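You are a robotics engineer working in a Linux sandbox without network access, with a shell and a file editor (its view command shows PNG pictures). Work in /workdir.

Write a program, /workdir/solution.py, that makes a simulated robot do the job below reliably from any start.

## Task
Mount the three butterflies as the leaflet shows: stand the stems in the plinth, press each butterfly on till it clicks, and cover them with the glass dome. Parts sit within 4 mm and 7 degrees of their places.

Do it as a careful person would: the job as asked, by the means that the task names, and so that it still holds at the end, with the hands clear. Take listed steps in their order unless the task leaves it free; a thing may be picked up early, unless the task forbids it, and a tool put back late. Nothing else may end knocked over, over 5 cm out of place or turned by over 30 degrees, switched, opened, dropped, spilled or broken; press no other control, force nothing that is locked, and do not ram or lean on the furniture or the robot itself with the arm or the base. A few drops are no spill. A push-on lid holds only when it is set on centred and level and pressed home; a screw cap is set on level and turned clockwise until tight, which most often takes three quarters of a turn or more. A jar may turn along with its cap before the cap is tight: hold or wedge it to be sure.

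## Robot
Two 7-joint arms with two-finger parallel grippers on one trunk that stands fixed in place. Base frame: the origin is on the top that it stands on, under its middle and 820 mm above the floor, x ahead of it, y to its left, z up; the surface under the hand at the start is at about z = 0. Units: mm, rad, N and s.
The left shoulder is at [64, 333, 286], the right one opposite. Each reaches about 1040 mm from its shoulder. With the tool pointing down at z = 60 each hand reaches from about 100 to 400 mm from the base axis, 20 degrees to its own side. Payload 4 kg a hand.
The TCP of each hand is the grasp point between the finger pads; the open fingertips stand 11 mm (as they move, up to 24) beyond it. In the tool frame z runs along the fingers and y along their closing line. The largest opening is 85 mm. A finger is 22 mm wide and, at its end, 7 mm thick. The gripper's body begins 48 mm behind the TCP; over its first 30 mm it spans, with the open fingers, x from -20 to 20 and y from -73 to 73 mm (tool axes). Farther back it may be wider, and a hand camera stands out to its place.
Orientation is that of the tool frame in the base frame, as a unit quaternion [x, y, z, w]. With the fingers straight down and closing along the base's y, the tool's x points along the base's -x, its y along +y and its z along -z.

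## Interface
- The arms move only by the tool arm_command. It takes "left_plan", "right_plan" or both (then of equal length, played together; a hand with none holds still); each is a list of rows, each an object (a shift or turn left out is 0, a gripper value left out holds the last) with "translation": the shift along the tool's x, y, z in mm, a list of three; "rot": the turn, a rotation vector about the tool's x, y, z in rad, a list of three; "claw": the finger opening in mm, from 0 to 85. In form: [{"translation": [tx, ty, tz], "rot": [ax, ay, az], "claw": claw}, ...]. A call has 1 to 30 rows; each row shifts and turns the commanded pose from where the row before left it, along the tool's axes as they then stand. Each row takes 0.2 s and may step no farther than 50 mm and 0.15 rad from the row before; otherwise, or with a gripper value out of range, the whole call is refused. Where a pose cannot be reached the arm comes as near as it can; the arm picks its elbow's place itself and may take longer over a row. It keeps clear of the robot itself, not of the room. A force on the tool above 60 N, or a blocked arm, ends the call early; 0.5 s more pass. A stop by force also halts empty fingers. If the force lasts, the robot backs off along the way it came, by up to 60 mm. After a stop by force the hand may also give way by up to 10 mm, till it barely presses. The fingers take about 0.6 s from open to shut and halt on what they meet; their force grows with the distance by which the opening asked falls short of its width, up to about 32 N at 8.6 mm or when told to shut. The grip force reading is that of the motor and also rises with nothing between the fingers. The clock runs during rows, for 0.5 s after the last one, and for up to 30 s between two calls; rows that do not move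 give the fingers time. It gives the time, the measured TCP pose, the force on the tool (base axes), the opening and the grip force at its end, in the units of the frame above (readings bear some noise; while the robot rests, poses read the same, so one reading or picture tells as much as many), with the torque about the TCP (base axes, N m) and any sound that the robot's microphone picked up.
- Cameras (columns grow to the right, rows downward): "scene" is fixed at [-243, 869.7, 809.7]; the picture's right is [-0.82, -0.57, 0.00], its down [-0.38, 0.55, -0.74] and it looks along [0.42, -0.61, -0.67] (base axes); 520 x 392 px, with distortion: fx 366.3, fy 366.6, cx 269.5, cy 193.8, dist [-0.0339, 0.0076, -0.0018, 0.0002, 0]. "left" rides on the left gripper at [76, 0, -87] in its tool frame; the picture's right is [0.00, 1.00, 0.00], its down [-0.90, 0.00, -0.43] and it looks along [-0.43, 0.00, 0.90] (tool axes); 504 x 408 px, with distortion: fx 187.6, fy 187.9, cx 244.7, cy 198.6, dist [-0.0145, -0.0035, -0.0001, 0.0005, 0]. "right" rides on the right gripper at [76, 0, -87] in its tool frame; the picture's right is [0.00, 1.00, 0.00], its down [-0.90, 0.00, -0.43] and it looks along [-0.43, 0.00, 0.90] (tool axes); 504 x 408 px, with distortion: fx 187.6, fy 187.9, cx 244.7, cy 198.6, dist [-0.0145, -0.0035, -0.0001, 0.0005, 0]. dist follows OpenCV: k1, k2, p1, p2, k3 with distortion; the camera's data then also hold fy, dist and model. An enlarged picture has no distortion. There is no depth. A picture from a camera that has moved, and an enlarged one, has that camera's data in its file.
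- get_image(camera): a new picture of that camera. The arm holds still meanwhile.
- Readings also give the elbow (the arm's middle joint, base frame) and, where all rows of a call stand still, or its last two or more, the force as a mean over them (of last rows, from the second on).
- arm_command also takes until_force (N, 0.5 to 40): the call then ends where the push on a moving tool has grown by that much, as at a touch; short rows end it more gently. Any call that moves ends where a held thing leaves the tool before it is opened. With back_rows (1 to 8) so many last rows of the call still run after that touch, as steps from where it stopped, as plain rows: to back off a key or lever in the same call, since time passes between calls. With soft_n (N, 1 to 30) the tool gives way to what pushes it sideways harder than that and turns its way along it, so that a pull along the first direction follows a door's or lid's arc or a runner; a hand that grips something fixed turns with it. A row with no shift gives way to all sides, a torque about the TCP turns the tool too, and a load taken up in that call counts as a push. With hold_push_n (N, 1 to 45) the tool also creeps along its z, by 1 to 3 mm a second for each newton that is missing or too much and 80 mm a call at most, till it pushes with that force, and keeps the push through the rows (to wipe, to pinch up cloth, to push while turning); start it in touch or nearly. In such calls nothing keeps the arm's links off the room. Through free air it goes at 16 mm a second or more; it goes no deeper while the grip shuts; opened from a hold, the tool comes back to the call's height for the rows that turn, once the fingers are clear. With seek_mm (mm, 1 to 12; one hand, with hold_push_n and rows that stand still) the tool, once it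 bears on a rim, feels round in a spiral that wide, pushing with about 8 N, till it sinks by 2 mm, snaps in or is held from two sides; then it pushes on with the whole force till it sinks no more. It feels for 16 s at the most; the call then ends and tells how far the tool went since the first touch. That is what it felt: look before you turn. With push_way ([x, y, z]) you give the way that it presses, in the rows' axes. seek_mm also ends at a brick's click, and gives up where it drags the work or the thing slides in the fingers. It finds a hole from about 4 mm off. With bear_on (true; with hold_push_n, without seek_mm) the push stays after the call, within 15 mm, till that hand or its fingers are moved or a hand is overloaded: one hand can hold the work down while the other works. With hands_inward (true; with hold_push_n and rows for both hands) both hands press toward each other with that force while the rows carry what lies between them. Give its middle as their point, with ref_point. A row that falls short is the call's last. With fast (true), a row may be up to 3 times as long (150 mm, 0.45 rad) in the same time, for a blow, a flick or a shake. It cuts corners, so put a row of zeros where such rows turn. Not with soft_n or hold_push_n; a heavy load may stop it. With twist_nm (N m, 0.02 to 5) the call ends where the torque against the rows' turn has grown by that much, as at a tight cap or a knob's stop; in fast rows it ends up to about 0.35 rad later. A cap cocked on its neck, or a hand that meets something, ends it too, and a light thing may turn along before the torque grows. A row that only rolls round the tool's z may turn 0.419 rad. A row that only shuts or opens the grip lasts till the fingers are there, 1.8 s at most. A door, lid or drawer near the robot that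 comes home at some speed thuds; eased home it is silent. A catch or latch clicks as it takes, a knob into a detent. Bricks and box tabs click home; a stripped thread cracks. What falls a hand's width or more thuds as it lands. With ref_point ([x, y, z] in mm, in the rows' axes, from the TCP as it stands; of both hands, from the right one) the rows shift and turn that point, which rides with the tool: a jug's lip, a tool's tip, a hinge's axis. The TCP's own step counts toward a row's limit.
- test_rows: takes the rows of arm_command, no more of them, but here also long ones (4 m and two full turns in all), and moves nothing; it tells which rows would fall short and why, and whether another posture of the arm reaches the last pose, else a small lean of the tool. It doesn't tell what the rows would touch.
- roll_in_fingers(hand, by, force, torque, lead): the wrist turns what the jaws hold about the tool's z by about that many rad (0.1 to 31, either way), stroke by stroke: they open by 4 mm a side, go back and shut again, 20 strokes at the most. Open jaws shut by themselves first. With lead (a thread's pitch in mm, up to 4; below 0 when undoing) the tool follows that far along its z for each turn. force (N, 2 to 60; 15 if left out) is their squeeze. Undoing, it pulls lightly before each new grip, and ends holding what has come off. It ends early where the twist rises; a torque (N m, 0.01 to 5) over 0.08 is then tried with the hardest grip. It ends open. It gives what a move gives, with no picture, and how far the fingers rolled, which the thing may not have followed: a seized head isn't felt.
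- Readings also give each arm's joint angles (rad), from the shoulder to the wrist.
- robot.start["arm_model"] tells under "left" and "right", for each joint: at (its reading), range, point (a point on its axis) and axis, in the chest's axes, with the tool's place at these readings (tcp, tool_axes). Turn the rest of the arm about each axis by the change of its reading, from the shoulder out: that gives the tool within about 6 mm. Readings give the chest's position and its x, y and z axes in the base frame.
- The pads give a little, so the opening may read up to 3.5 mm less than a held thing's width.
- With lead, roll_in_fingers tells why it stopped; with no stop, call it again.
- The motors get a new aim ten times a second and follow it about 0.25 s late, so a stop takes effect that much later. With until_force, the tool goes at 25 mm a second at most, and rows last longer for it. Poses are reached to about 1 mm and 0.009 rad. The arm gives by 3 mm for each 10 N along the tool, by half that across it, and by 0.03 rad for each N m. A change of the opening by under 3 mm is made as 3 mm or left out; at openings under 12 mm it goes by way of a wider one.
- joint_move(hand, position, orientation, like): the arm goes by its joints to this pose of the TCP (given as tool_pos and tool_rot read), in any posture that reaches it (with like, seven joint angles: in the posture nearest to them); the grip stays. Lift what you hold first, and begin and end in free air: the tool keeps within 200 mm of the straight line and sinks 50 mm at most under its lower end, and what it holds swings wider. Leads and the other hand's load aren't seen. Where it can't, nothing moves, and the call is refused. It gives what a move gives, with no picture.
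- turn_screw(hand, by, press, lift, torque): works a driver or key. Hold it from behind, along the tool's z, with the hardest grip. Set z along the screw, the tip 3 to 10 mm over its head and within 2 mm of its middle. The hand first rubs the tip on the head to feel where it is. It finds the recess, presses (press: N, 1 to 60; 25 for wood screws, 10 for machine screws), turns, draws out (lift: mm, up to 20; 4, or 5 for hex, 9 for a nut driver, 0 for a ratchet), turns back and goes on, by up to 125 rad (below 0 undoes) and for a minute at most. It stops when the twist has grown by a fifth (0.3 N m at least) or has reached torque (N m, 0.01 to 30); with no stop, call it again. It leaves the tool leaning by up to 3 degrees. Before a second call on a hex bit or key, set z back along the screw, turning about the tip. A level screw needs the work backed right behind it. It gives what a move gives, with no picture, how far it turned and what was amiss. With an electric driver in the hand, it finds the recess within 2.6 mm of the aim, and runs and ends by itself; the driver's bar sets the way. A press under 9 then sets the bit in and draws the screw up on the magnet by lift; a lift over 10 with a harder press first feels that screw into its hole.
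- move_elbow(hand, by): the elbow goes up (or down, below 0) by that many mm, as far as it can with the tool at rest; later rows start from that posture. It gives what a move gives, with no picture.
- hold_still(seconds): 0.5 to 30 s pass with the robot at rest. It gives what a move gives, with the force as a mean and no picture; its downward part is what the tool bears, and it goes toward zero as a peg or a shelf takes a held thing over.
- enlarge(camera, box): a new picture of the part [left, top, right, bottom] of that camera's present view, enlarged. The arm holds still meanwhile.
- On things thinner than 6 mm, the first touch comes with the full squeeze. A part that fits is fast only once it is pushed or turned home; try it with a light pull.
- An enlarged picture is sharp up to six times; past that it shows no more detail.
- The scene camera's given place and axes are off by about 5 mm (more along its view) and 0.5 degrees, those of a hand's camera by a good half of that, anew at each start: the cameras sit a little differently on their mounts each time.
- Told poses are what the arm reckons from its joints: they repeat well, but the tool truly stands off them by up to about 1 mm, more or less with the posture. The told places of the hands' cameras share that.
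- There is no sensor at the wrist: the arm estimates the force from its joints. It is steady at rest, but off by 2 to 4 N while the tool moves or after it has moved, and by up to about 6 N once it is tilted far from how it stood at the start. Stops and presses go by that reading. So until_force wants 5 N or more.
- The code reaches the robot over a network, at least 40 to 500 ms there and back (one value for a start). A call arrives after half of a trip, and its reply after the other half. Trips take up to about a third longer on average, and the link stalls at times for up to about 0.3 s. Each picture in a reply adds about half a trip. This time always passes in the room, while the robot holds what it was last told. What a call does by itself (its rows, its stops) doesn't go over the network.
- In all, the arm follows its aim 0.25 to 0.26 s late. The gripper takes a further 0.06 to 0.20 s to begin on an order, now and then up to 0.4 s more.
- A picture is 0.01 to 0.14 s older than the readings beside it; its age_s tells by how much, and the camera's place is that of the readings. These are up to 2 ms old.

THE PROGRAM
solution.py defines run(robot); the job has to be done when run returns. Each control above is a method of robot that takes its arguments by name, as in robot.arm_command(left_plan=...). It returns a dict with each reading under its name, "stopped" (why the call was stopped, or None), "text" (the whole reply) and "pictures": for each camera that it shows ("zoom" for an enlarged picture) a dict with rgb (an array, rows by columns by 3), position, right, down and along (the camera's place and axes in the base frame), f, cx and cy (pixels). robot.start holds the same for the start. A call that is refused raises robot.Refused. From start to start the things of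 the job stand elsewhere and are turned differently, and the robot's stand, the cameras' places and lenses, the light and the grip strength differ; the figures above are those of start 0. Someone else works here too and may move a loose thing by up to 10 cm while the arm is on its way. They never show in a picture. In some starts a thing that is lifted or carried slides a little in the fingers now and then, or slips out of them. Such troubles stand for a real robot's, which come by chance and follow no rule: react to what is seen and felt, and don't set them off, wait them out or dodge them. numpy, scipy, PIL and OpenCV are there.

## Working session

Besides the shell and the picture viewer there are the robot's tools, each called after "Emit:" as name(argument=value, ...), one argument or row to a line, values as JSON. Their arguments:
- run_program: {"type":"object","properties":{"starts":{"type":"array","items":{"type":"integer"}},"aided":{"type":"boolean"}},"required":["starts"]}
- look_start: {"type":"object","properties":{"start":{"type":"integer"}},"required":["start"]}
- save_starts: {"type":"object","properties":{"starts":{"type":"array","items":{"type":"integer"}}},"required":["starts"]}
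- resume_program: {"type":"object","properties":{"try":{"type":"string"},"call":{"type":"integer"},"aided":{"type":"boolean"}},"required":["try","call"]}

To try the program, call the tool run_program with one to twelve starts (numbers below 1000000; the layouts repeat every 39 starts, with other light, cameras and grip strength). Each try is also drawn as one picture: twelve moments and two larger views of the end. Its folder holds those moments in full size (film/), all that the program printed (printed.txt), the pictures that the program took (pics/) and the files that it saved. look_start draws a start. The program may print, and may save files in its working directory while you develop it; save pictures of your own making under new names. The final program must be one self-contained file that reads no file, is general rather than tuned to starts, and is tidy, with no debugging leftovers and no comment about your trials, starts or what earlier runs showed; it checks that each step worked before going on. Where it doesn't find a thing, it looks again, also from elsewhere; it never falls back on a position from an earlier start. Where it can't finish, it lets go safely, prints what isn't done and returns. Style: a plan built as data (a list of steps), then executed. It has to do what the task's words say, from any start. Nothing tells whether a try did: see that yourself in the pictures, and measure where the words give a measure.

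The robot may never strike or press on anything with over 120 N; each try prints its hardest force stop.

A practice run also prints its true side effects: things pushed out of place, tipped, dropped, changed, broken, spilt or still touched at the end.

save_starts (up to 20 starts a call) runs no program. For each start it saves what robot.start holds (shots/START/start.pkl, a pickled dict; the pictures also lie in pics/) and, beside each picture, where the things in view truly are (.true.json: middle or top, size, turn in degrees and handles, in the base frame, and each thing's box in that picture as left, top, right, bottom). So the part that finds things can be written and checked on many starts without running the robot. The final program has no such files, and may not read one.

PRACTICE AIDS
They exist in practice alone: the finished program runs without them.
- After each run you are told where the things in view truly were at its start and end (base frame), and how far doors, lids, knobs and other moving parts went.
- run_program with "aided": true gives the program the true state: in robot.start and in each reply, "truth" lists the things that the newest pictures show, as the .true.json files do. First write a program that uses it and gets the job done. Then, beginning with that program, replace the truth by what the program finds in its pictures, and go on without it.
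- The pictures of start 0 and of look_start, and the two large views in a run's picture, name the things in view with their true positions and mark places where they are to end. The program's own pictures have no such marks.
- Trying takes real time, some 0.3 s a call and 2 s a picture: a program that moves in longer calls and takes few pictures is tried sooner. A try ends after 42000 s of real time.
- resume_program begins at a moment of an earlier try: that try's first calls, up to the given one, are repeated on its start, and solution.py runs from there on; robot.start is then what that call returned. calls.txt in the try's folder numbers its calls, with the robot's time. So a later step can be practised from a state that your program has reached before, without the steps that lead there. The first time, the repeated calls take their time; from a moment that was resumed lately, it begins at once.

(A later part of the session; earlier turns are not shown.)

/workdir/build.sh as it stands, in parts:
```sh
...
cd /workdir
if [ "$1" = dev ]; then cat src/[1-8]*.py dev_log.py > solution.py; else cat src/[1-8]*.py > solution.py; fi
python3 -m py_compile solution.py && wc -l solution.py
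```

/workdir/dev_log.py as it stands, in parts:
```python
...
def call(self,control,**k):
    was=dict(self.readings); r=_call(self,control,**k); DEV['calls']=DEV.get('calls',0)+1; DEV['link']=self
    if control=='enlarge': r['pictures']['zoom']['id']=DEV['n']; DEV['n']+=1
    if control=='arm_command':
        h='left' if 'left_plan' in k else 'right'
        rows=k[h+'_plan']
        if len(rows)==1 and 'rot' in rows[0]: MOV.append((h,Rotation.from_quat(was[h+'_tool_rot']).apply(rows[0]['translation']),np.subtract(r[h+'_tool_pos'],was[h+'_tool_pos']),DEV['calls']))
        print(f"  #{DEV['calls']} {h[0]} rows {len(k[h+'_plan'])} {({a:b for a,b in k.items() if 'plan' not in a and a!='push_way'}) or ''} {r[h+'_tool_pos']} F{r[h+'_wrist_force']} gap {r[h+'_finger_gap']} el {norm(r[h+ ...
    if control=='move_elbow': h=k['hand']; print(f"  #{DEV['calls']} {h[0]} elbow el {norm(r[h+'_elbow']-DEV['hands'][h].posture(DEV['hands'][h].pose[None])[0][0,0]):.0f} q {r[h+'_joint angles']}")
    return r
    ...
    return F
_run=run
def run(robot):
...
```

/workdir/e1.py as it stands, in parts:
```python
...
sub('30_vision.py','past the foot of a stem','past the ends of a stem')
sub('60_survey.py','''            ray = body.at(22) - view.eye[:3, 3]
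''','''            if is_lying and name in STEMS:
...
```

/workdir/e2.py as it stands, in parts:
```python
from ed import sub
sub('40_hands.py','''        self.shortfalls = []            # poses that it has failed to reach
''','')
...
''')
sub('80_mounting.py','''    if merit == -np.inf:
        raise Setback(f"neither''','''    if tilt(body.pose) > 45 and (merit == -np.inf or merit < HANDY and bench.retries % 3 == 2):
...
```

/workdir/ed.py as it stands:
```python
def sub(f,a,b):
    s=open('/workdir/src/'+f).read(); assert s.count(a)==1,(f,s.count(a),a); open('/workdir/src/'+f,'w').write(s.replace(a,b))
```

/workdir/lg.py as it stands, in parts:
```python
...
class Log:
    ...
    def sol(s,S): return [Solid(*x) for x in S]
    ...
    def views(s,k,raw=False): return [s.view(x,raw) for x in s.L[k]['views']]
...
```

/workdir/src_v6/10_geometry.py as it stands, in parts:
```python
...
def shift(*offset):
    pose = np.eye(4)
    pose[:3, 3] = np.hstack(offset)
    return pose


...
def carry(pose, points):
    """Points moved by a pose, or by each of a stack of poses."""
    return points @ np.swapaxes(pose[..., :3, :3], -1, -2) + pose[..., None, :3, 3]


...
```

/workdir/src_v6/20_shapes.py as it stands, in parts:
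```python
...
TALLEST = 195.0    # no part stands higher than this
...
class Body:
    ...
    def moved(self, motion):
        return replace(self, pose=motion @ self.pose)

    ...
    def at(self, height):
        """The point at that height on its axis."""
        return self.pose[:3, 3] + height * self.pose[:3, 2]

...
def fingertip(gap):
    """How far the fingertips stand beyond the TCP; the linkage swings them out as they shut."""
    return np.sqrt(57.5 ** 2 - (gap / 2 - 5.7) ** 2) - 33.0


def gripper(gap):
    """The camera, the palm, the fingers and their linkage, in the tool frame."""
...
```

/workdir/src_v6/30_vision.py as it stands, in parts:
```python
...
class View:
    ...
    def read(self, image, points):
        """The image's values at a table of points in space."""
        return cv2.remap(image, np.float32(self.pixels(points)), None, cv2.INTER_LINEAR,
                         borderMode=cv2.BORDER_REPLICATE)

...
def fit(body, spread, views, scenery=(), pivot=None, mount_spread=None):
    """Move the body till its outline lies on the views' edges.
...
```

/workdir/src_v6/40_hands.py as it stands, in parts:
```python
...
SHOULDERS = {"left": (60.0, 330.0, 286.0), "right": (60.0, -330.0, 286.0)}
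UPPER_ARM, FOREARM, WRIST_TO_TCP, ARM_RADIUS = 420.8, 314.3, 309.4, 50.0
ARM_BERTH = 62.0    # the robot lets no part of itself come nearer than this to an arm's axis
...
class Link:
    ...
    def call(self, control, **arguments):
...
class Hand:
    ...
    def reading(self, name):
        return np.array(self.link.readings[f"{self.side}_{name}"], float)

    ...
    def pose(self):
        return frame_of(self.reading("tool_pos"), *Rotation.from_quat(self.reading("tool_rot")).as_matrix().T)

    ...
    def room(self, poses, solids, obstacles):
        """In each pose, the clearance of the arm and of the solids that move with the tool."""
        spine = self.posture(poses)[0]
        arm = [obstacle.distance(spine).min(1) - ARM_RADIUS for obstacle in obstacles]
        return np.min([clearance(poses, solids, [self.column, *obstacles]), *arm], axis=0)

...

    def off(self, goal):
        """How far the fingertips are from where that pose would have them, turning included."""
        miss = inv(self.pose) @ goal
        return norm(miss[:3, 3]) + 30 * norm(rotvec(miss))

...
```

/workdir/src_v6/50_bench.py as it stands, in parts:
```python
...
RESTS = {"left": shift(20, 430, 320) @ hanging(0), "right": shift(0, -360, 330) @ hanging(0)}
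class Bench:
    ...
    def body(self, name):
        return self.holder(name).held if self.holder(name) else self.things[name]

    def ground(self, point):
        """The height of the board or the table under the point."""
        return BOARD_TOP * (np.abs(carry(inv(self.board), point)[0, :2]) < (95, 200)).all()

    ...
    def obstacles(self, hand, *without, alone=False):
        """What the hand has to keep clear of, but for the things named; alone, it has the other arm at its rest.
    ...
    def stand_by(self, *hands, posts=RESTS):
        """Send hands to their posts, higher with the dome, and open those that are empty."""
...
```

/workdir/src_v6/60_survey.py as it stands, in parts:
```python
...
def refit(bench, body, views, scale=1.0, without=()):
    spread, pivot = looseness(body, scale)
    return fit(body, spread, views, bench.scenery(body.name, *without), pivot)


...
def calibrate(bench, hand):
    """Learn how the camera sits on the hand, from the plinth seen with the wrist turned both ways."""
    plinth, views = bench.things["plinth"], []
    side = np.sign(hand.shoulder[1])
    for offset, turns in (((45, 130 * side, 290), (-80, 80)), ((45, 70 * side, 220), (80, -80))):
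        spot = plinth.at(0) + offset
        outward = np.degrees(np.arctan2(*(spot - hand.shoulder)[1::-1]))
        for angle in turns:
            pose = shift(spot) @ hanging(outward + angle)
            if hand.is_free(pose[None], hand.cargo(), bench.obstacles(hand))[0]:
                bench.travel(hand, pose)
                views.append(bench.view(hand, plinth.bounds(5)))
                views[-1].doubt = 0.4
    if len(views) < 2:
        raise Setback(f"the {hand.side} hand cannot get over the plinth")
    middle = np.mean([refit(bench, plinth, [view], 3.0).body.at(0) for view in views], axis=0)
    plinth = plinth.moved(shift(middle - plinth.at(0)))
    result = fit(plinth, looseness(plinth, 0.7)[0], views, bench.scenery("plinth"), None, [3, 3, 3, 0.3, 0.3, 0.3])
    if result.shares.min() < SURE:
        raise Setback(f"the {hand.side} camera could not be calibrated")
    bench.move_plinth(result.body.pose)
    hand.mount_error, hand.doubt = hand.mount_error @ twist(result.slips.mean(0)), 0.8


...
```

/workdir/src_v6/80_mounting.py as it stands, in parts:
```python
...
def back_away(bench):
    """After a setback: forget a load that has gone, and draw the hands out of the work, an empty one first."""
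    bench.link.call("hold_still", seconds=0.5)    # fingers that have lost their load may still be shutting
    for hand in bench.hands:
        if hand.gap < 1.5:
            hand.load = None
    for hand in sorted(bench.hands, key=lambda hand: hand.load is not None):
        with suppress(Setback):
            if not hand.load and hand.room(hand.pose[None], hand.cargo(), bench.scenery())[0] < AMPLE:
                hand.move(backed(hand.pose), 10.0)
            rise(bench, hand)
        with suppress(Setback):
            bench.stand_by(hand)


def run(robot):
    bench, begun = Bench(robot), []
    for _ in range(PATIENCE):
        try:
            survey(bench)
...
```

View /workdir/m.png

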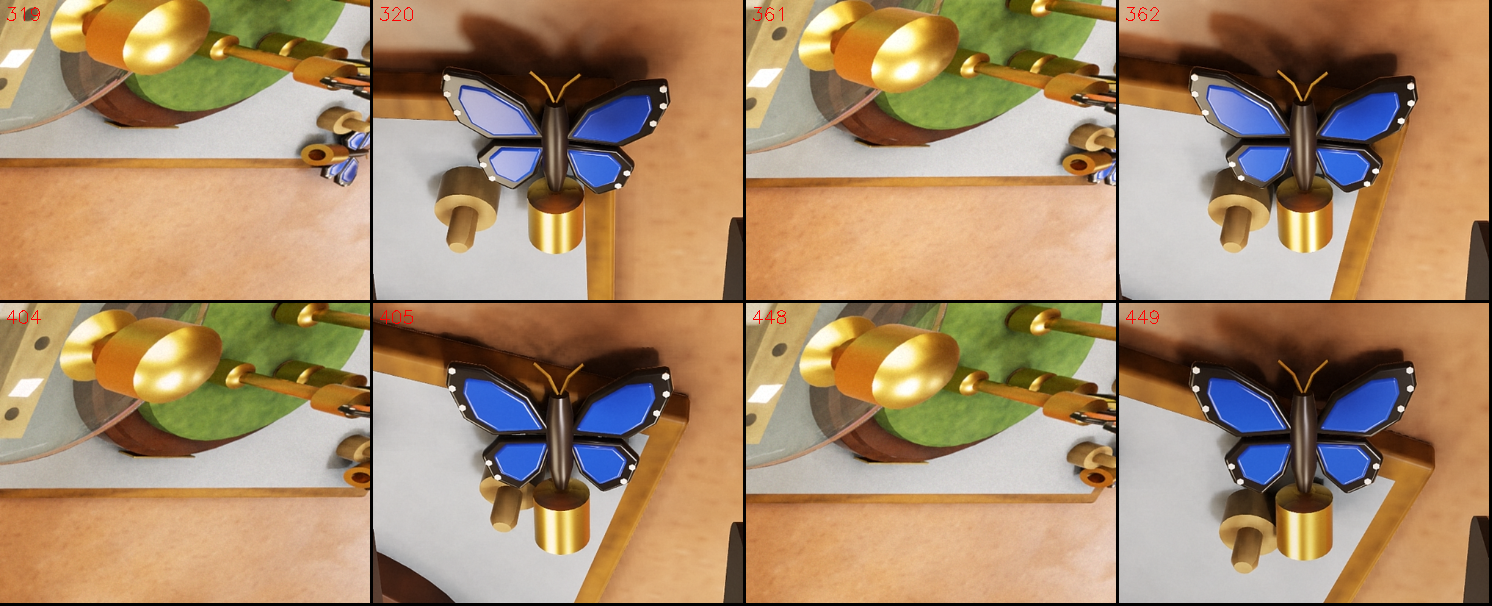

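```bash
cd /workdir; grep -h "elbow" runs/034_start1*/printed.txt | head -3; python3 - <<'EOF'
from ed import sub
sub('40_hands.py','''UPPER_ARM, FOREARM,''','''RESTING_JOINTS = {"left": [1.0, 0.0, 0.0, 1.9, 0.0, 1.3, 2.6], "right": [-0.9, 0.1, 0.0, 1.7, 0.0, 1.3, -2.2]}
UPPER_ARM, FOREARM,''')
sub('40_hands.py','''    def off(self, goal):''','''    def untwist(self, rest):
        """Go to rest by the joints, in the posture that is reckoned with; misses in another one do not count."""
        joints = self.reading("joint angles")
        self.link.call("joint_move", hand=self.side, position=rest[:3, 3].tolist(),
                       orientation=Rotation.from_matrix(rest[:3, :3]).as_quat().tolist(),
                       like=RESTING_JOINTS[self.side])
        if np.abs(self.reading("joint angles") - joints).max() > 2:
            self.misses.clear()

    def off(self, goal):''')
sub('80_mounting.py','''            bench.stand_by(hand)


def run''','''            bench.stand_by(hand)
        with suppress(Setback):
            if len(hand.misses) > 1 and not hand.load and hand.pose[2, 3] > TALLEST + 60:
                hand.untwist(bench.board @ RESTS[hand.side])


def run''')
s=open('dev_log.py').read()
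s=s.replace("if control=='move_elbow': h=k['hand']; print(f\"  #{DEV['calls']} {h[0]} elbow el","if control in('move_elbow','joint_move'): h=k['hand']; print(f\"  #{DEV['calls']} {h[0]} {control} {r[h+'_tool_pos']} el")
s=s.replace("_run=run","""_take=take
def take(bench,hand,body,pose,grips):
    g=inv(body.pose)@pose; tip=carry(g,np.array([[0,0,fingertip(grips.width)]]))[0]
    print('TAKE',hand.side,body.name,'width',grips.width,'tip',tip,'toolz',g[:3,2],'room',[round(float(hand.room(pose[None],gripper(w),bench.obstacles(hand,body.name,alone=True))[0]),1) for w in (grips.opening,grips.width)])
    _take(bench,hand,body,pose,grips)
_run=run""")
open('dev_log.py','w').write(s)
EOF
./build.sh dev
```

```text
  #170 r elbow el 46 q [-0.843, 0.323, 0.49, 2.384, -0.595, 0.932, -0.501]
  #172 r elbow el 43 q [-1.101, 0.372, 0.405, 2.405, -0.67, 0.965, -1.096]
  #174 r elbow el 43 q [-1.332, 0.452, 0.351, 2.416, -0.737, 1.016, -1.7]
1839 solution.py
```

Emit:
run_program(
  starts=[3516,2698],
  aided=true,
)

```text
start 3516: the program ran to its end; ended at 796 s after 493 calls; force stops 0; side effects: none; picture: runs/040_start3516/film.png
truly, at the start (base frame, mm): long brass stem middle [315.0, -203.0, 65.0], turned -90.0 degrees; medium brass stem middle [239.0, -203.0, 50.0], turned -90.0 degrees; short brass stem middle [346.0, -54.0, 31.0], turned -60.0 degrees; glass dome middle [217.0, -62.0, 96.0], turned 45.0 degrees; blue enamel butterfly middle [363.0, -174.0, 10.0], turned -82.0 degrees; orange enamel butterfly middle [297.0, -421.0, 38.0], turned -90.0 degrees; yellow enamel butterfly middle [188.0, -334.0, 11.0], turned 96.0 degrees; toothbrush charger plug middle [618.0, -350.0, 260.0], turned -90.0 degrees; curling wand plug middle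 [618.0, -440.0, 260.0], turned -90.0 degrees; battery charger plug middle [618.0, -505.0, 260.0], turned -90.0 degrees; nail lamp plug middle [618.0, -150.0, 260.0], turned -90.0 degrees; wax warmer plug middle [618.0, 50.0, 260.0], turned -90.0 degrees; nail lamp button middle [505.0, -275.0, 109.0], slid to -0.0 (shut 0.0, open 3.0); make-up lamp switch middle [618.0, -240.0, 375.0], turned to 50.0 degrees (shut 0.0, open 50.0); wax heat dial middle [387.0, -10.0, 40.0], turned to 0.0 degrees (shut 0.0, open 140.0); curling wand cord middle [500.0, -446.0, 49.0]
truly, at the end (base frame, mm): long brass stem middle [296.0, -305.0, 67.0], turned -16.0 degrees; medium brass stem middle [264.0, -288.0, 52.0], turned -30.0 degrees; short brass stem middle [264.0, -324.0, 37.0], turned -1.0 degrees; glass dome middle [275.0, -306.0, 114.0], turned 60.0 degrees; blue enamel butterfly middle [296.0, -305.0, 131.0], turned -91.0 degrees; orange enamel butterfly middle [264.0, -288.0, 101.0], turned 90.0 degrees; yellow enamel butterfly middle [264.0, -324.0, 71.0], turned -90.0 degrees; lavender oil bottle pump middle [349.0, -715.0, 157.0], slid to -0.0 (shut 0.0, open 14.0); hair dryer switch middle [313.0, 263.0, 48.0], turned to -0.0 degrees (shut 0.0, open 50.0); roller heater lid middle [484.0, 215.0, 102.0], turned to -0.0 degrees (shut 0.0, open 95.0); hair dryer middle [295.0, 230.0, 36.0], turned -90.0 degrees; curling wand switch middle [235.0, -530.0, 44.0], turned to -0.0 degrees (shut 0.0, open 50.0); lavender oil bottle middle [355.0, -715.0, 67.0], turned -90.0 degrees; curling wand middle [240.0, -630.0, 18.0], turned -90.0 degrees; roller heater switch middle [415.0, 140.0, 28.0], turned to -0.0 degrees (shut 0.0, open 50.0); oil diffuser lid middle [490.0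, -700.0, 108.0], turned to -0.0 degrees (shut 0.0, open 100.0)
truly, parts that move: nail lamp button slides from 0 (shut) to 3 (open) mm: -0 at the start, -0 to -0 on the way, -0 at the end; make-up lamp switch turns from 0 (shut) to 50 (open) degrees: 50 at the start, 50 to 50 on the way, 50 at the end; wax heat dial turns from 0 (shut) to 140 (open) degrees: 0 at the start, 0 to 0 on the way, 0 at the end; roller heater lid turns from 0 (shut) to 95 (open) degrees: -0 at the start, -0 to -0 on the way, -0 at the end; hair dryer switch turns from 0 (shut) to 50 (open) degrees: -0 at the start, -0 to -0 on the way, -0 at the end; roller heater switch turns from 0 (shut) to 50 (open) degrees: -0 at the start, -0 to -0 on the way, -0 at the end; lavender oil bottle pump slides from 0 (shut) to 14 (open) mm: -0 at the start, -0 to -0 on the way, -0 at the end; curling wand switch turns from 0 (shut) to 50 (open) degrees: -0 at the start, -0 to -0 on the way, -0 at the end

start 2698: the program ran to its end; ended at 1044 s after 725 calls; force stops 0; side effects: none; picture: runs/040_start2698/film.png
truly, at the start (base frame, mm): long brass stem middle [365.0, -203.0, 65.0], turned -90.0 degrees; medium brass stem middle [289.0, -203.0, 50.0], turned -90.0 degrees; short brass stem middle [274.0, -34.0, 23.0], turned -90.0 degrees; glass dome middle [359.0, -88.0, 98.0], turned -9.0 degrees; blue enamel butterfly middle [242.0, -437.0, 12.0], turned -2.0 degrees; orange enamel butterfly middle [347.0, -421.0, 38.0], turned -90.0 degrees; yellow enamel butterfly middle [305.0, -421.0, 38.0], turned -90.0 degrees; lavender oil bottle pump middle [399.0, -715.0, 157.0], slid to -0.0 (shut 0.0, open 14.0); wax warmer plug middle [668.0, 50.0, 260.0],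 turned -90.0 degrees; nail lamp plug middle [668.0, -150.0, 260.0], turned -90.0 degrees; curling wand plug middle [668.0, -440.0, 260.0], turned -90.0 degrees; oil diffuser lid middle [540.0, -700.0, 108.0], turned to -0.0 degrees (shut 0.0, open 100.0); oil diffuser plug middle [668.0, -640.0, 260.0], turned -90.0 degrees; curling wand switch middle [285.0, -530.0, 44.0], turned to -0.0 degrees (shut 0.0, open 50.0); rechargeable cell middle [390.0, -531.0, 8.0], turned -70.0 degrees; curling wand cord middle [550.0, -447.0, 49.0]
truly, at the end (base frame, mm): long brass stem middle [348.0, -302.0, 67.0], turned -90.0 degrees; medium brass stem middle [317.0, -284.0, 52.0], turned -105.0 degrees; short brass stem middle [317.0, -321.0, 37.0], turned 76.0 degrees; glass dome middle [360.0, -84.0, 98.0], turned -9.0 degrees; blue enamel butterfly middle [268.0, -437.0, 12.0], turned 45.0 degrees; orange enamel butterfly middle [317.0, -284.0, 101.0], turned 90.0 degrees; yellow enamel butterfly middle [317.0, -321.0, 71.0], turned -89.0 degrees; lavender oil bottle pump middle [399.0, -715.0, 157.0], slid to -0.0 (shut 0.0, open 14.0); hair dryer switch middle [363.0, 263.0, 48.0], turned to -0.0 degrees (shut 0.0, open 50.0); roller heater lid middle [534.0, 215.0, 102.0], turned to -0.0 degrees (shut 0.0, open 95.0); hair dryer middle [345.0, 230.0, 36.0], turned -90.0 degrees; curling wand switch middle [285.0, -530.0, 44.0], turned to -0.0 degrees (shut 0.0, open 50.0); lavender oil bottle middle [405.0, -715.0, 67.0], turned -90.0 degrees; curling wand middle [290.0, -630.0, 18.0], turned -90.0 degrees; oil diffuser lid middle [540.0, -700.0, 108.0], turned to -0.0 degrees (shut 0.0, open 100.0); roller heater switch middle [465.0, 140.0, 28.0], turned to -0.0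 degrees (shut 0.0, open 50.0)
truly, parts that move: lavender oil bottle pump slides from 0 (shut) to 14 (open) mm: -0 at the start, -0 to -0 on the way, -0 at the end; oil diffuser lid turns from 0 (shut) to 100 (open) degrees: -0 at the start, -0 to -0 on the way, -0 at the end; curling wand switch turns from 0 (shut) to 50 (open) degrees: -0 at the start, -0 to -0 on the way, -0 at the end; wax heat dial turns from 0 (shut) to 140 (open) degrees: 0 at the start, 0 to 0 on the way, 0 at the end; nail lamp button slides from 0 (shut) to 3 (open) mm: -0 at the start, -0 to -0 on the way, -0 at the end; roller heater switch turns from 0 (shut) to 50 (open) degrees: -0 at the start, -0 to -0 on the way, -0 at the end; roller heater lid turns from 0 (shut) to 95 (open) degrees: -0 at the start, -0 to -0 on the way, -0 at the end; hair dryer switch turns from 0 (shut) to 50 (open) degrees: -0 at the start, -0 to -0 on the way, -0 at the end
```

```bash
cd /workdir; head -30 runs/040_start3516/printed.txt | cut -c1-260; grep Setback runs/040_start3516/printed.txt; grep -A14 "TAKE.*blue" runs/040_start2698/printed.txt | grep -E "TAKE|take|until|rows 1 |Setback" | cut -c1-170 | head -48
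```

```text
  #1 l rows 2  [324.8, -39.9, 312.9] F[-0.2, 1.0, 0.4] gap 85.1 el 10  
  #2 r rows 7  [366.4, -406.2, 325.0] F[1.2, 0.4, -2.0] gap 85.1 el 373  
  #3 r move_elbow [366.5, -406.3, 325.2] el 364 q [1.902, -0.92, 1.012, 1.801, 0.777, 1.843, 3.053]
  #4 r rows 7  [363.2, -409.1, 322.5] F[0.1, -1.6, -1.1] gap 85.1 el 430   right hand out of reach, approached as far as the arm can: row 3 (row 3: joint 6, 7 at its end (1 is at the shoulder); short by 4.0 mm and 0.122 rad)
Setback: the right arm has fallen short
  #6 l rows 1  [324.8, -39.9, 313.6] F[-0.6, 1.7, -0.4] gap 85.1 el 10  
  #7 l rows 7  [321.2, 15.3, 314.6] F[1.4, -0.3, -1.4] gap 85.1 el 1  
  #8 l rows 7  [317.6, 69.9, 316.8] F[-0.5, -0.6, -1.1] gap 85.1 el 3  
  #9 l rows 7  [313.7, 125.9, 318.7] F[0.2, -0.5, 0.2] gap 85.1 el 1  
  #10 l rows 7  [310.5, 178.9, 320.3] F[-0.2, 1.4, 0.1] gap 85.1 el 9  
  #11 r rows 1  [363.1, -409.1, 322.6] F[0.2, -1.6, -1.3] gap 85.1 el 430  
  #12 r rows 5  [363.1, -409.1, 322.6] F[0.3, -1.9, -0.8] gap 85.1 el 430   right hand out of reach, approached as far as the arm can: row 1 (row 1: joint 6, 7 at its end (1 is at the shoulder); short by 21.0 mm and 0.105 rad)
  #13 r joint_move [289.9, -609.9, 329.8] el 238 q [1.203, -0.646, 1.384, 1.67, 0.635, 1.607, 0.159]
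  #14 l rows 6  [308.8, 5.0, 288.9] F[-0.7, 1.4, -1.5] gap 85.1 el 15  
  #15 r rows 5  [279.8, -459.3, 309.4] F[1.1, -1.6, -2.3] gap 85.1 el 210  
  #16 r move_elbow [280.0, -459.9, 309.8] el 39 q [0.065, -0.15, 0.52, 1.97, 0.075, 1.3, 0.431]
  #17 r rows 5  [269.6, -309.8, 289.7] F[1.4, -2.4, -3.3] gap 85.1 el 17  
F0 find board [ 274.3 -246.2   -0. ] tilt 0.0 yaw -0.4 q 0.88 sh [0.86 0.9 ] seen [1. 1.] pics [0, 1] moved 5.5 err [ -0.7   3.8 -13. ] tilt 0
F1 find board [ 274.8 -268.8   -0.1] tilt 0.0 yaw -0.4 q 0.59 sh [0.58 0.6 ] seen [1. 1.] pics [0, 1] moved 2.4 err [ -0.2 -18.8 -13.1] tilt 0
F2 find board [ 275.1 -216.2   -0.1] tilt 0.0 yaw -0.4 q 0.53 sh [0.53 0.54] seen [1. 1.] pics [0, 1] moved 7.0 err [  0.1  33.8 -13.1] tilt 0
F3 find board [ 273.7 -403.3   -0. ] tilt 0.0 yaw -0.4 q 0.46 sh [0.49 0.43] seen [0.84 1.  ] pics [0, 1] moved 11.8 err [  -1.3 -153.3  -13. ] tilt 0
F4 find board [ 273.6 -408.2   -0. ] tilt 0.0 yaw -0.4 q 0.46 sh [0.49 0.43] seen [0.84 1.  ] pics [0, 1] moved 6.5 err [  -1.4 -158.2  -13. ] tilt 0
F5 find board [ 276.5 -247.9   -0. ] tilt 0.0 yaw -0.4 q 0.88 sh [0.86 0.89] seen [1. 1.] pics [0, 1] moved 4.2 err [  1.5   2.1 -13. ] tilt 0
F6 find board [ 275.6 -269.1   -0.1] tilt 0.0 yaw -0.4 q 0.59 sh [0.58 0.6 ] seen [1. 1.] pics [0, 1] moved 0.9 err [  0.6 -19.1 -13.1] tilt 0
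F7 find board [ 275.5 -314.1   -0. ] tilt 0.0 yaw -0.3 q 0.44 sh [0.42 0.46] seen [1. 1.] pics [0, 1] moved 2.8 err [  0.5 -64.1 -13. ] tilt 0
F8 find board [ 275.9 -216.5   -0.1] tilt 0.0 yaw -0.4 q 0.53 sh [0.53 0.54] seen [1. 1.] pics [0, 1] moved 5.4 err [  0.9  33.5 -13.1] tilt 0
F9 find board [ 277.3 -177.    -0.1] tilt 0.0 yaw -0.4 q 0.44 sh [0.41 0.46] seen [1. 1.] pics [0, 1] moved 7.6 err [  2.3  73.  -13.1] tilt 0
F10 find board [ 274.5 -247.    -0.1] tilt 0.0 yaw -0.4 q 0.86 sh [0.86 0.87] seen [1. 1.] pics [2, 3] moved 0.8 err [ -0.5   3.  -13.1] tilt 0
F11 find_plinth plinth [ 273.3 -303.3    7.9] tilt 0.0 yaw -0.3 q 0.93 sh [0.91 0.95] seen [1. 1.] pics [4, 5] moved 4.2 err [-1.7  2.7 -0.1] tilt 0
F18 find_plinth plinth [ 273.6 -304.1    7.9] tilt 0.0 yaw -0.4 q 0.93 sh [0.91 0.95] seen [1. 1.] pics [4, 5] moved 0.8 err [-1.4  1.9 -0.1] tilt 0
Setback: the right arm has fallen short
Setback: cannot find the blue butterfly
TAKE right blue butterfly width 45.8 tip [ 3.08  0.43 33.12] toolz [ 0.98  0.14 -0.17] room [4.3, 3.2]
  #365 r rows 1  [315.3, -263.1, 170.2] F[-1.1, 0.6, 1.6] gap 52.9 el 28  
F328 take blue butterfly [ 242.3 -416.7   19.4] tilt 99.6 yaw -91.8 q 0.82 sh [0.79 0.84] seen [0.64 1.  ] pics [147, 148] moved 2.2 err [-0.4 -1.4  3.8] tilt 100
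  #376 r rows 9 {'until_force': 10} [239.1, -456.3, 31.1] F[-0.1, -2.1, 2.3] gap 52.9 el 2  
  #377 r rows 1  [237.8, -458.1, 35.1] F[-4.2, -5.7, 13.8] gap 0.0 el 1  
  #378 r rows 1  [237.9, -458.1, 35.2] F[-1.1, -1.4, 1.9] gap 52.2 el 1  
Setback: the fingers did not get hold of the blue butterfly
TAKE right blue butterfly width 45.8 tip [ 3.79  0.27 33.03] toolz [ 0.99  0.07 -0.09] room [0.9, -2.0]
  #411 r rows 1  [374.3, -449.9, 314.2] F[-0.8, -1.0, 0.9] gap 52.2 el 8  
F355 take blue butterfly [ 247.4 -418.5   19.7] tilt 99.5 yaw -74.5 q 0.81 sh [0.78 0.82] seen [0.34 1.  ] pics [166, 167] moved 1.6 err [ 0.4 -1.3  4. ] tilt 100
  #418 r rows 10 {'until_force': 10} [256.8, -454.9, 31.0] F[-0.3, -1.0, 1.6] gap 52.2 el 4  
  #419 r rows 1  [255.2, -455.4, 31.9] F[-0.1, -1.3, 1.6] gap 52.2 el 3  
  #420 r rows 1  [257.3, -456.6, 35.9] F[1.8, -2.2, 12.9] gap 0.0 el 2  
  #421 r rows 1  [257.5, -456.6, 35.6] F[0.5, -1.8, 2.1] gap 52.2 el 2  
Setback: the fingers did not get hold of the blue butterfly
  #423 l rows 1  [346.8, 179.7, 321.5] F[0.2, -2.6, -1.5] gap 85.1 el 4  
TAKE right blue butterfly width 45.8 tip [ 4.46  0.63 33.  ] toolz [0.99 0.14 0.  ] room [0.8, -0.6]
  #455 r rows 1  [374.7, -450.0, 315.7] F[-1.7, 0.0, 1.3] gap 52.2 el 6  
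F382 take blue butterfly [ 244.  -422.8   19.7] tilt 99.6 yaw -63.1 q 0.83 sh [0.89 0.81] seen [0.24 1.  ] pics [185, 186] moved 1.8 err [ 0.1 -1.   4. ] tilt 100
  #462 r rows 9 {'until_force': 10} [257.4, -454.9, 31.0] F[0.6, -1.2, 2.6] gap 52.2 el 19  
  #463 r rows 1  [257.5, -458.2, 34.9] F[-0.2, -1.1, 2.2] gap 0.0 el 16 stopped in row 1 (right hand): the held thing left the tool; the commanded pose is now the measure
Setback: stopped in row 1 (right hand): the held thing left the tool; the commanded pose is now the measured one
  #465 l rows 1  [345.6, 180.0, 322.7] F[-0.5, -2.5, -2.0] gap 85.1 el 2  
TAKE right blue butterfly width 45.8 tip [ 3.  0. 33.] toolz [1. 0. 0.] room [0.2, -0.4]
  #498 r rows 1  [374.9, -449.7, 316.0] F[-1.0, 0.0, 1.2] gap 52.5 el 7  
F435 take blue butterfly [ 251.7 -424.7   19.7] tilt 99.1 yaw -46.7 q 0.83 sh [0.88 0.82] seen [0.17 1.  ] pics [206, 207] moved 2.4 err [-0.1 -1.2  4.2] tilt 100
  #505 r rows 9 {'until_force': 10} [275.3, -452.6, 32.3] F[-0.3, -1.5, 1.8] gap 52.5 el 11  
  #506 r rows 1  [276.2, -452.7, 35.5] F[-0.2, -1.6, 10.5] gap 0.0 el 11  
  #507 r rows 1  [276.1, -452.6, 35.4] F[0.0, -0.8, 2.3] gap 52.5 el 11  
Setback: the fingers did not get hold of the blue butterfly
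  #509 l rows 1  [345.8, 181.8, 321.9] F[0.6, -1.3, -0.3] gap 85.1 el 1  
TAKE right blue butterfly width 45.8 tip [ 2. -0. 33.] toolz [ 1. -0.  0.] room [0.3, 0.5]
  #540 r rows 1  [377.8, -447.5, 315.9] F[-0.5, -0.6, 1.9] gap 52.5 el 8  
F462 take blue butterfly [ 252.1 -424.1   19.4] tilt 98.8 yaw -45.8 q 0.83 sh [0.88 0.82] seen [0.17 1.  ] pics [225, 226] moved 1.7 err [-0.4 -1.3  4.1] tilt 100
  #547 r rows 9 {'until_force': 10} [276.1, -451.6, 34.1] F[0.2, -1.5, 0.8] gap 52.5 el 14  
  #548 r rows 1  [275.8, -452.6, 36.0] F[-1.1, -2.1, 8.1] gap 0.0 el 10  
  #549 r rows 1  [275.7, -452.4, 36.3] F[-0.5, -0.4, 1.7] gap 52.5 el 11  
Setback: the fingers did not get hold of the blue butterfly
  #551 l rows 1  [346.3, 182.5, 323.6] F[1.0, -0.8, 0.7] gap 85.1 el 1  
TAKE right blue butterfly width 45.8 tip [ 2.  0. 33.] toolz [1. 0. 0.] room [0.3, 0.1]
  #582 r rows 1  [377.2, -447.4, 316.3] F[-0.9, 0.1, 2.0] gap 52.5 el 8  
F489 take blue butterfly [ 252.  -423.8   19.4] tilt 99.1 yaw -46.1 q 0.81 sh [0.77 0.82] seen [0.28 1.  ] pics [244, 245] moved 1.7 err [ 0.5 -1.   3.9] tilt 100
  #589 r rows 9 {'until_force': 10} [274.7, -451.2, 33.7] F[0.5, -0.9, 2.6] gap 52.5 el 12  
  #590 r rows 1  [275.9, -451.9, 36.1] F[-0.1, -2.5, 7.9] gap 0.0 el 11  
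  #591 r rows 1  [275.9, -451.9, 36.4] F[-0.8, -2.6, 1.7] gap 52.2 el 10  
Setback: the fingers did not get hold of the blue butterfly
  #593 l rows 1  [346.0, 182.9, 323.3] F[-0.6, -2.9, -0.2] gap 85.1 el 2  
TAKE right blue butterfly width 45.8 tip [ 2.  0. 33.] toolz [1. 0. 0.] room [0.1, 0.1]
```

```bash
cd /workdir; grep -E "calibrate|take|fit_held|check_on|find blue" runs/040_start2698/printed.txt | sed 's/tilt [0-9.]* yaw//; s/pics.*moved/moved/' | cut -c1-170 | head -60
```

```text
F41 calibrate plinth [ 324.7 -309.3   10.3]  -0.1 q 0.94 sh [0.94] seen [1.] moved 2.6 err [-0.3 -3.3  2.3] tilt 0
F42 calibrate plinth [ 325.4 -303.    10.3]  0.0 q 0.91 sh [0.91] seen [1.] moved 5.8 err [0.4 3.  2.3] tilt 0
F43 calibrate plinth [ 326.1 -303.2   10.3]  0.0 q 0.91 sh [0.91] seen [1.] moved 5.8 err [1.1 2.8 2.3] tilt 0
F44 calibrate plinth [ 324.6 -309.    10.5]  -0.1 q 0.96 sh [0.96] seen [1.] moved 2.6 err [-0.4 -3.   2.5] tilt 0
F45 calibrate plinth [ 324.9 -306.    10.4]  0.1 q 0.94 sh [0.95 0.92 0.92 0.97] seen [1. 1. 1. 1.] moved 0.3 err [-0.1  0.   2.4] tilt 0
F46 calibrate plinth [ 329.4 -307.2   12.3]  -0.1 q 0.92 sh [0.92] seen [1.] moved 5.0 err [ 4.4 -1.2  4.3] tilt 0
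F47 calibrate plinth [ 322.5 -305.2   11.8]  -0.1 q 0.92 sh [0.92] seen [1.] moved 2.8 err [-2.5  0.8  3.8] tilt 0
F48 calibrate plinth [ 322.4 -305.2   12.1]  -0.1 q 0.95 sh [0.95] seen [1.] moved 3.1 err [-2.6  0.8  4.1] tilt 0
F49 calibrate plinth [ 329.8 -306.7   12.3]  -0.0 q 0.93 sh [0.93] seen [1.] moved 5.3 err [ 4.8 -0.7  4.3] tilt 0
F50 calibrate plinth [ 326.  -306.7   12.1]  -0.1 q 0.94 sh [0.92 0.93 0.95 0.94] seen [1. 1. 1. 1.] moved 0.6 err [ 1.  -0.7  4.1] tilt 0
F51 check_on board [ 325.6 -250.3    1.1]  -0.1 q 0.86 sh [0.85 0.88] seen [0.97 1.  ] moved 1.7
F52 check_on dome [359.6 -88.1  11.4]  -0.0 q 0.77 sh [0.76 0.78] seen [1.   0.65] moved 1.9 err [ 0.7 -0.1  2.9] tilt 0
F54 find blue butterfly [ 305.1 -421.5   17.3]  -0.7 q 0.68 sh [0.66 0.   0.7  0.  ] seen [1. 0. 1. 0.] moved 0.8 err [62.7 15.4 27.3] tilt 100
F55 find blue butterfly [ 347.2 -421.7   17.7]  -0.2 q 0.64 sh [0.65 0.   0.63 0.  ] seen [1. 0. 1. 0.] moved 0.7 err [105.3  15.5  27.7] tilt 100
F62 find blue butterfly [ 305.4 -421.7   18. ]  -0.6 q 0.72 sh [0.69 0.74] seen [1. 1.] moved 0.8 err [63.1 15.4 28. ] tilt 100
F180 check_on board [ 326.1 -250.     1.7]  -0.1 q 0.92 sh [0.92 0.93] seen [0.94 0.93] moved 0.9 err [  1.1   0.  -11.3] tilt 0
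F197 check_on dome [360.  -88.1  11.8]  -0.0 q 0.83 sh [0.81 0.85] seen [1. 1.] moved 0.6 err [ 0.9 -0.   3.3] tilt 0
F198 check_on blue butterfly [ 243.7 -415.    19.9]  -91.9 q 0.81 sh [0.79 0.83] seen [0.99 1.  ] moved 1.1 err [0.9 0.4 4. ] tilt 100
F199 check_on orange butterfly [ 347.4 -422.5   17.6]  -0.0 q 0.67 sh [0.67 0.66] seen [1. 1.] moved 0.9 err [ 0.3 -1.6  1.6] tilt 0
F200 check_on yellow butterfly [ 305.4 -422.1   18.2]  0.3 q 0.64 sh [0.68 0.6 ] seen [1. 1.] moved 0.5 err [ 0.3 -1.   2.2] tilt 0
F201 check_on long stem [ 365.8 -203.3   15.1]  -0.1 q 0.85 sh [0.86 0.84] seen [0.92 0.98] moved 0.7 err [ 0.8 -0.2  2.6] tilt 0
F202 check_on medium stem [ 289.5 -203.1   15. ]  -0.1 q 0.86 sh [0.88 0.84] seen [0.89 0.93] moved 0.5 err [ 0.5 -0.1  2.5] tilt 0
F259 take long stem [ 366.1 -203.4   15.4]  -0.1 q 0.83 sh [0.83 0.83] seen [0.9  0.93] moved 0.5 err [ 1.1 -0.4  2.9] tilt 0
F267 fit_held long stem [ 345.9 -305.3   45.9]  -0.2 q 0.81 sh [0.8  0.85 0.79] seen [0.83 0.81 0.88] moved 1.9 err [0.8 0.4 2.4] tilt 0
F272 take medium stem [ 288.4 -202.3   15.2]  -0.1 q 0.78 sh [0.72 0.86] seen [1.   0.89] moved 1.3 err [-0.6  0.6  2.7] tilt 0
F278 fit_held medium stem [ 315.4 -289.2   48.7]  -14.9 q 0.78 sh [0.87 0.81 0.64] seen [0.8  0.79 0.66] moved 1.9 err [-0.6 -1.   3.2] tilt 0
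F283 take short stem [274.8 -33.    3.9]  0.0 q 0.76 sh [0.73 0.78] seen [0.92 1.  ] moved 1.0 err [0.8 0.8 3.4] tilt 0
F290 fit_held short stem [ 311.9 -323.7   49.1]  164.7 q 0.78 sh [0.84 0.71 0.82] seen [0.81 0.81 0.47] moved 1.6 err [0.1 0.2 2.6] tilt 0
F296 take yellow butterfly [ 305.3 -422.2   18.4]  0.2 q 0.82 sh [0.   0.82] seen [0. 1.] moved 0.2 err [ 0.4 -1.   2.4] tilt 0
F304 fit_held yellow butterfly [ 315.4 -325.7   75. ]  -0.4 q 0.81 sh [0.83 0.71 0.89] seen [0.53 0.56 0.54] moved 0.9 err [0.5 0.3 3. ] tilt 1
F311 take orange butterfly [ 347.1 -421.7   17.9]  0.1 q 0.78 sh [0.   0.78] seen [0. 1.] moved 1.2 err [ 0.2 -0.4  1.9] tilt 0
F320 fit_held orange butterfly [ 314.4 -288.   105.8]  -179.5 q 0.83 sh [0.81 0.88 0.79] seen [0.41 0.44 0.59] moved 0.8 err [0.5 0.5 2.8] tilt 1
F328 take blue butterfly [ 242.3 -416.7   19.4]  -91.8 q 0.82 sh [0.79 0.84] seen [0.64 1.  ] moved 2.2 err [-0.4 -1.4  3.8] tilt 100
F329 check_on board [ 325.7 -250.     2.1]  -0.0 q 0.91 sh [0.91 0.91] seen [0.93 0.95] moved 0.6
F352 check_on dome [359.5 -87.7  11.4]  -0.0 q 0.78 sh [0.76 0.81] seen [1.   0.65] moved 0.8 err [0.7 0.2 2.9] tilt 0
F353 check_on blue butterfly [ 247.2 -417.5   18.9]  -74.4 q 0.72 sh [0.78 0.65] seen [0.97 1.  ] moved 10.5 err [ 0.2 -0.3  2.8] tilt 100
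F355 take blue butterfly [ 247.4 -418.5   19.7]  -74.5 q 0.81 sh [0.78 0.82] seen [0.34 1.  ] moved 1.6 err [ 0.4 -1.3  4. ] tilt 100
F356 check_on board [ 325.8 -250.     2.5]  -0.0 q 0.91 sh [0.92 0.91] seen [0.93 0.95] moved 0.3
F379 check_on dome [359.5 -87.7  11.5]  -0.0 q 0.78 sh [0.76 0.81] seen [1.   0.65] moved 0.2 err [0.7 0.2 3. ] tilt 0
F380 check_on blue butterfly [ 243.9 -421.7   18.7]  -63.1 q 0.72 sh [0.81 0.62] seen [0.97 1.  ] moved 2.7 err [-0.1  0.1  2.6] tilt 100
F382 take blue butterfly [ 244.  -422.8   19.7]  -63.1 q 0.83 sh [0.89 0.81] seen [0.24 1.  ] moved 1.8 err [ 0.1 -1.   4. ] tilt 100
F383 check_on board [ 327.3 -248.     2.8]  0.2 q 0.91 sh [0.91 0.9 ] seen [0.93 0.96] moved 2.5
F406 check_on dome [360.5 -85.8  11.5]  -0.0 q 0.77 sh [0.74 0.81] seen [1.   0.65] moved 2.2 err [ 0.7 -0.9  3. ] tilt 0
F407 check_on blue butterfly [ 248.5 -417.6   21.1]  -72.4 q 0.22 sh [0.3  0.15] seen [0.91 0.91] moved 6.5 err [-8.7  2.9  2.3] tilt 100
F415 find blue butterfly [ 250.7 -424.4   17.1]  -45.1 q 0.60 sh [0.62 0.   0.58 0.  ] seen [0.94 0.   0.99 0.  ] moved 10.7 err [-0.6 -0.4  1.6] tilt 100
F416 find blue butterfly [ 253.8 -408.9   32.1]  -50.9 q 0.38 sh [0.58 0.   0.19 0.  ] seen [1. 0. 1. 0.] moved 1.8 err [ 0.7 13.7 15.7] tilt 100
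F420 find blue butterfly [ 251.5 -424.    18.1]  -46.5 q 0.56 sh [0.6  0.   0.52 0.  ] seen [0.95 0.   0.99 0.  ] moved 9.0 err [-0.1 -0.3  2. ] tilt 100
F421 find blue butterfly [ 255.7 -425.3   24.2]  -45.1 q 0.36 sh [0.21 0.   0.51 0.  ] seen [0.98 0.   1.   0.  ] moved 7.2 err [ 4.4 -1.6 11.1] tilt 100
F433 find blue butterfly [ 251.1 -424.2   17.9]  -47.1 q 0.73 sh [0.81 0.65] seen [0.94 0.99] moved 0.5 err [-0.7 -0.7  2. ] tilt 100
F435 take blue butterfly [ 251.7 -424.7   19.7]  -46.7 q 0.83 sh [0.88 0.82] seen [0.17 1.  ] moved 2.4 err [-0.1 -1.2  4.2] tilt 100
F436 check_on board [ 327.5 -247.7    3. ]  0.2 q 0.91 sh [0.91 0.91] seen [0.93 0.96] moved 0.4
F459 check_on dome [360.6 -85.5  11.5]  -0.0 q 0.77 sh [0.74 0.8 ] seen [1.   0.65] moved 0.4 err [ 0.8 -0.5  3. ] tilt 0
F460 check_on blue butterfly [ 251.9 -423.8   18.3]  -46.0 q 0.71 sh [0.79 0.64] seen [0.94 0.98] moved 1.4 err [-0.7 -1.   2.5] tilt 100
F462 take blue butterfly [ 252.1 -424.1   19.4]  -45.8 q 0.83 sh [0.88 0.82] seen [0.17 1.  ] moved 1.7 err [-0.4 -1.3  4.1] tilt 100
F463 check_on board [ 327.6 -247.5    3.2]  0.2 q 0.92 sh [0.92 0.91] seen [0.93 0.96] moved 0.3
F486 check_on dome [360.6 -85.1  11.2]  -0.0 q 0.77 sh [0.76 0.8 ] seen [1.   0.65] moved 0.4 err [ 0.7 -0.2  2.7] tilt 0
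F487 check_on blue butterfly [ 251.8 -423.7   18. ]  -46.3 q 0.70 sh [0.79 0.63] seen [0.94 0.99] moved 0.2 err [ 0.2 -0.9  2.2] tilt 100
F489 take blue butterfly [ 252.  -423.8   19.4]  -46.1 q 0.81 sh [0.77 0.82] seen [0.28 1.  ] moved 1.7 err [ 0.5 -1.   3.9] tilt 100
F490 check_on board [ 327.6 -247.2    3.3]  0.3 q 0.92 sh [0.92 0.92] seen [0.93 0.96] moved 0.3
F513 check_on dome [360.7 -85.   11.3]  -0.0 q 0.77 sh [0.75 0.8 ] seen [1.   0.65] moved 0.2 err [ 0.8 -0.1  2.8] tilt 0
```

```bash
cd /workdir; python3 - <<'EOF'
from ed import sub
sub('60_survey.py','''    middle = np.mean([refit(bench, plinth, [view], 3.0).body.at(0) for view in views], axis=0)
''','''    middle = np.mean([refit(bench, plinth, [view], 3.0).body.at(0) for view in views], axis=0)
    middle[2] = bench.ground(middle)
''')
sub('40_hands.py','0.0, 1.3, 2.6]','0.0, 1.3, -0.6]')
sub('40_hands.py','0.0, 1.3, -2.2]','0.0, 1.3, 0.9]')
EOF
cat > t56.py <<'EOF'
from lg import *
for d in sorted(glob.glob('runs/034_*'))+sorted(glob.glob('runs/040_*')):
    g=Log(d)
    for k,e in enumerate(g.L):
        if e['tag'][0]=='calibrate' and e['mount']:
            b=g.body(k,'pose0'); b=b.moved(shift(0,0,8-b.at(0)[2]))
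            F=fit(b,e['spread'],g.views(k),g.sol(e['scenery']),None,e['mount'])
            print(d[5:],'was z',round(e['pose'][2,3],1),e['shares'].min().round(2),'now',F.body.at(0),F.shares.min().round(2),F.slips.mean(0)[:3],np.degrees(F.slips.mean(0)[3:]))
EOF
python3 t56.py; grep -h "l move_elbow" runs/040_*/printed.txt | head -5
```

```text
034_start157 was z 6.7 0.91 now [ 275.3  -305.39    7.96] 0.91 [ 1.4   1.17 -3.81] [-0.09  0.13 -0.  ]
034_start157 was z 7.4 0.92 now [ 273.84 -305.36    8.09] 0.88 [ 0.19 -0.52  9.21] [-0.01 -0.1   0.06]
034_start158 was z 8.9 0.92 now [ 275.77 -306.61    8.03] 0.92 [-1.55  0.77  3.17] [ 0.07 -0.43 -0.06]
034_start158 was z 7.5 0.94 now [ 274.49 -305.51    7.96] 0.92 [-1.43  0.57 -3.84] [ 0.2   0.03 -0.03]
034_start161 was z 6.1 0.89 now [ 275.39 -306.26    7.94] 0.89 [ 0.03 -5.42 -9.01] [-0.03 -0.2  -0.02]
034_start161 was z 8.0 0.91 now [ 275.73 -305.81    8.05] 0.91 [0.05 1.11 6.5 ] [-0.04 -0.02 -0.04]
034_start163 was z 9.4 0.89 now [ 324.22 -306.13    8.03] 0.89 [ 0.87 -1.04  2.86] [ 0.55 -0.28 -0.12]
034_start163 was z 9.1 0.89 now [ 323.87 -305.83    8.01] 0.89 [1.86 0.42 0.84] [ 0.03  0.03 -0.04]
034_start165 was z 8.7 0.89 now [ 325.18 -306.17    8.02] 0.89 [ 0.63 -3.3   0.62] [0.06 0.02 0.07]
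034_start165 was z 8.1 0.91 now [ 324.52 -305.6     7.99] 0.91 [-0.47  2.69 -0.13] [ 0.04 -0.07  0.08]
034_start167 was z 8.4 0.91 now [ 274.62 -306.25    8.01] 0.91 [1.91 2.04 2.35] [-0.02  0.13 -0.06]
034_start167 was z 8.2 0.88 now [ 275.9  -305.87    8.  ] 0.87 [-2.17  1.49  0.36] [0.01 0.26 0.16]
034_start170 was z 8.4 0.89 now [ 274.06 -307.07    8.01] 0.89 [ 2.03 -3.23  0.04] [-0.14  0.03 -0.06]
034_start170 was z 7.6 0.94 now [ 274.89 -306.01    7.98] 0.91 [-3.22  2.52 -0.56] [-0.22 -0.01  0.08]
034_start171 was z 8.5 0.91 now [ 275.2  -305.75    8.01] 0.91 [ 0.45 -4.04 -0.41] [0.08 0.04 0.06]
034_start171 was z 8.8 0.87 now [ 275.42 -305.18    8.02] 0.87 [-0.71  3.81  3.53] [-0.13  0.03  0.01]
034_start173 was z 5.8 0.91 now [ 274.27 -306.4     7.94] 0.9 [-0.41 -0.9  -7.34] [-0.03  0.05 -0.1 ]
034_start173 was z 5.9 0.93 now [ 274.36 -305.97    7.98] 0.89 [-0.71  0.24 -2.37] [0.08 0.04 0.03]
034_start178 was z 9.2 0.9 now [ 275.1  -306.23    8.04] 0.9 [-2.06 -1.01  3.54] [-0.16 -0.3  -0.11]
034_start178 was z 8.1 0.9 now [ 275.22 -305.95    7.98] 0.9 [ 1.32  2.77 -0.65] [-0.04 -0.07 -0.12]
034_start181 was z 8.7 0.88 now [ 274.9  -306.54    8.02] 0.88 [ 2.52 -2.41  1.24] [-0.12  0.05  0.06]
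034_start181 was z 8.7 0.89 now [ 273.96 -305.9     8.  ] 0.89 [1.46 0.28 0.4 ] [ 0.21  0.02 -0.01]
034_start188 was z 9.5 0.91 now [ 274.71 -305.86    8.04] 0.91 [0.19 0.4  4.95] [-0.03  0.17  0.13]
034_start188 was z 8.6 0.92 now [ 274.8  -305.28    7.99] 0.92 [0.52 2.88 0.23] [-0.01 -0.1   0.16]
040_start2698 was z 10.4 0.92 now [ 324.89 -306.      8.06] 0.92 [ 1.19 -0.34  6.87] [ 0.1   0.22 -0.01]
040_start2698 was z 12.1 0.92 now [ 325.99 -306.74    8.07] 0.92 [ 4.15 -2.43  6.8 ] [ 0.12 -0.08  0.  ]
040_start3516 was z 6.6 0.91 now [ 275.25 -305.86    7.96] 0.9 [ 2.93 -1.23 -5.23] [ 0.12  0.04 -0.06]
040_start3516 was z 6.3 0.93 now [ 275.94 -305.52    7.98] 0.93 [ 1.05  3.55 -1.11] [ 0.15 -0.09 -0.24]
  #19 l move_elbow [368.3, -178.6, 297.9] el 47 q [1.211, 0.747, 0.483, 0.826, -0.316, 1.627, -0.297]
  #21 l move_elbow [369.0, -177.7, 298.4] el 54 q [1.227, 0.749, 0.538, 0.834, -0.358, 1.628, -1.213]
  #158 l move_elbow [388.2, -234.8, 178.7] el 12 q [0.801, 0.819, 0.117, 1.279, -0.899, 1.086, -1.312]
  #335 l move_elbow [447.3, -165.5, 208.8] el 28 q [0.696, 0.798, 0.222, 1.227, -0.911, 1.278, -2.018]
  #433 l move_elbow [360.8, -39.9, 314.9] el 3 q [0.906, 0.401, 0.031, 1.325, -0.012, 1.41, 2.265]
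```

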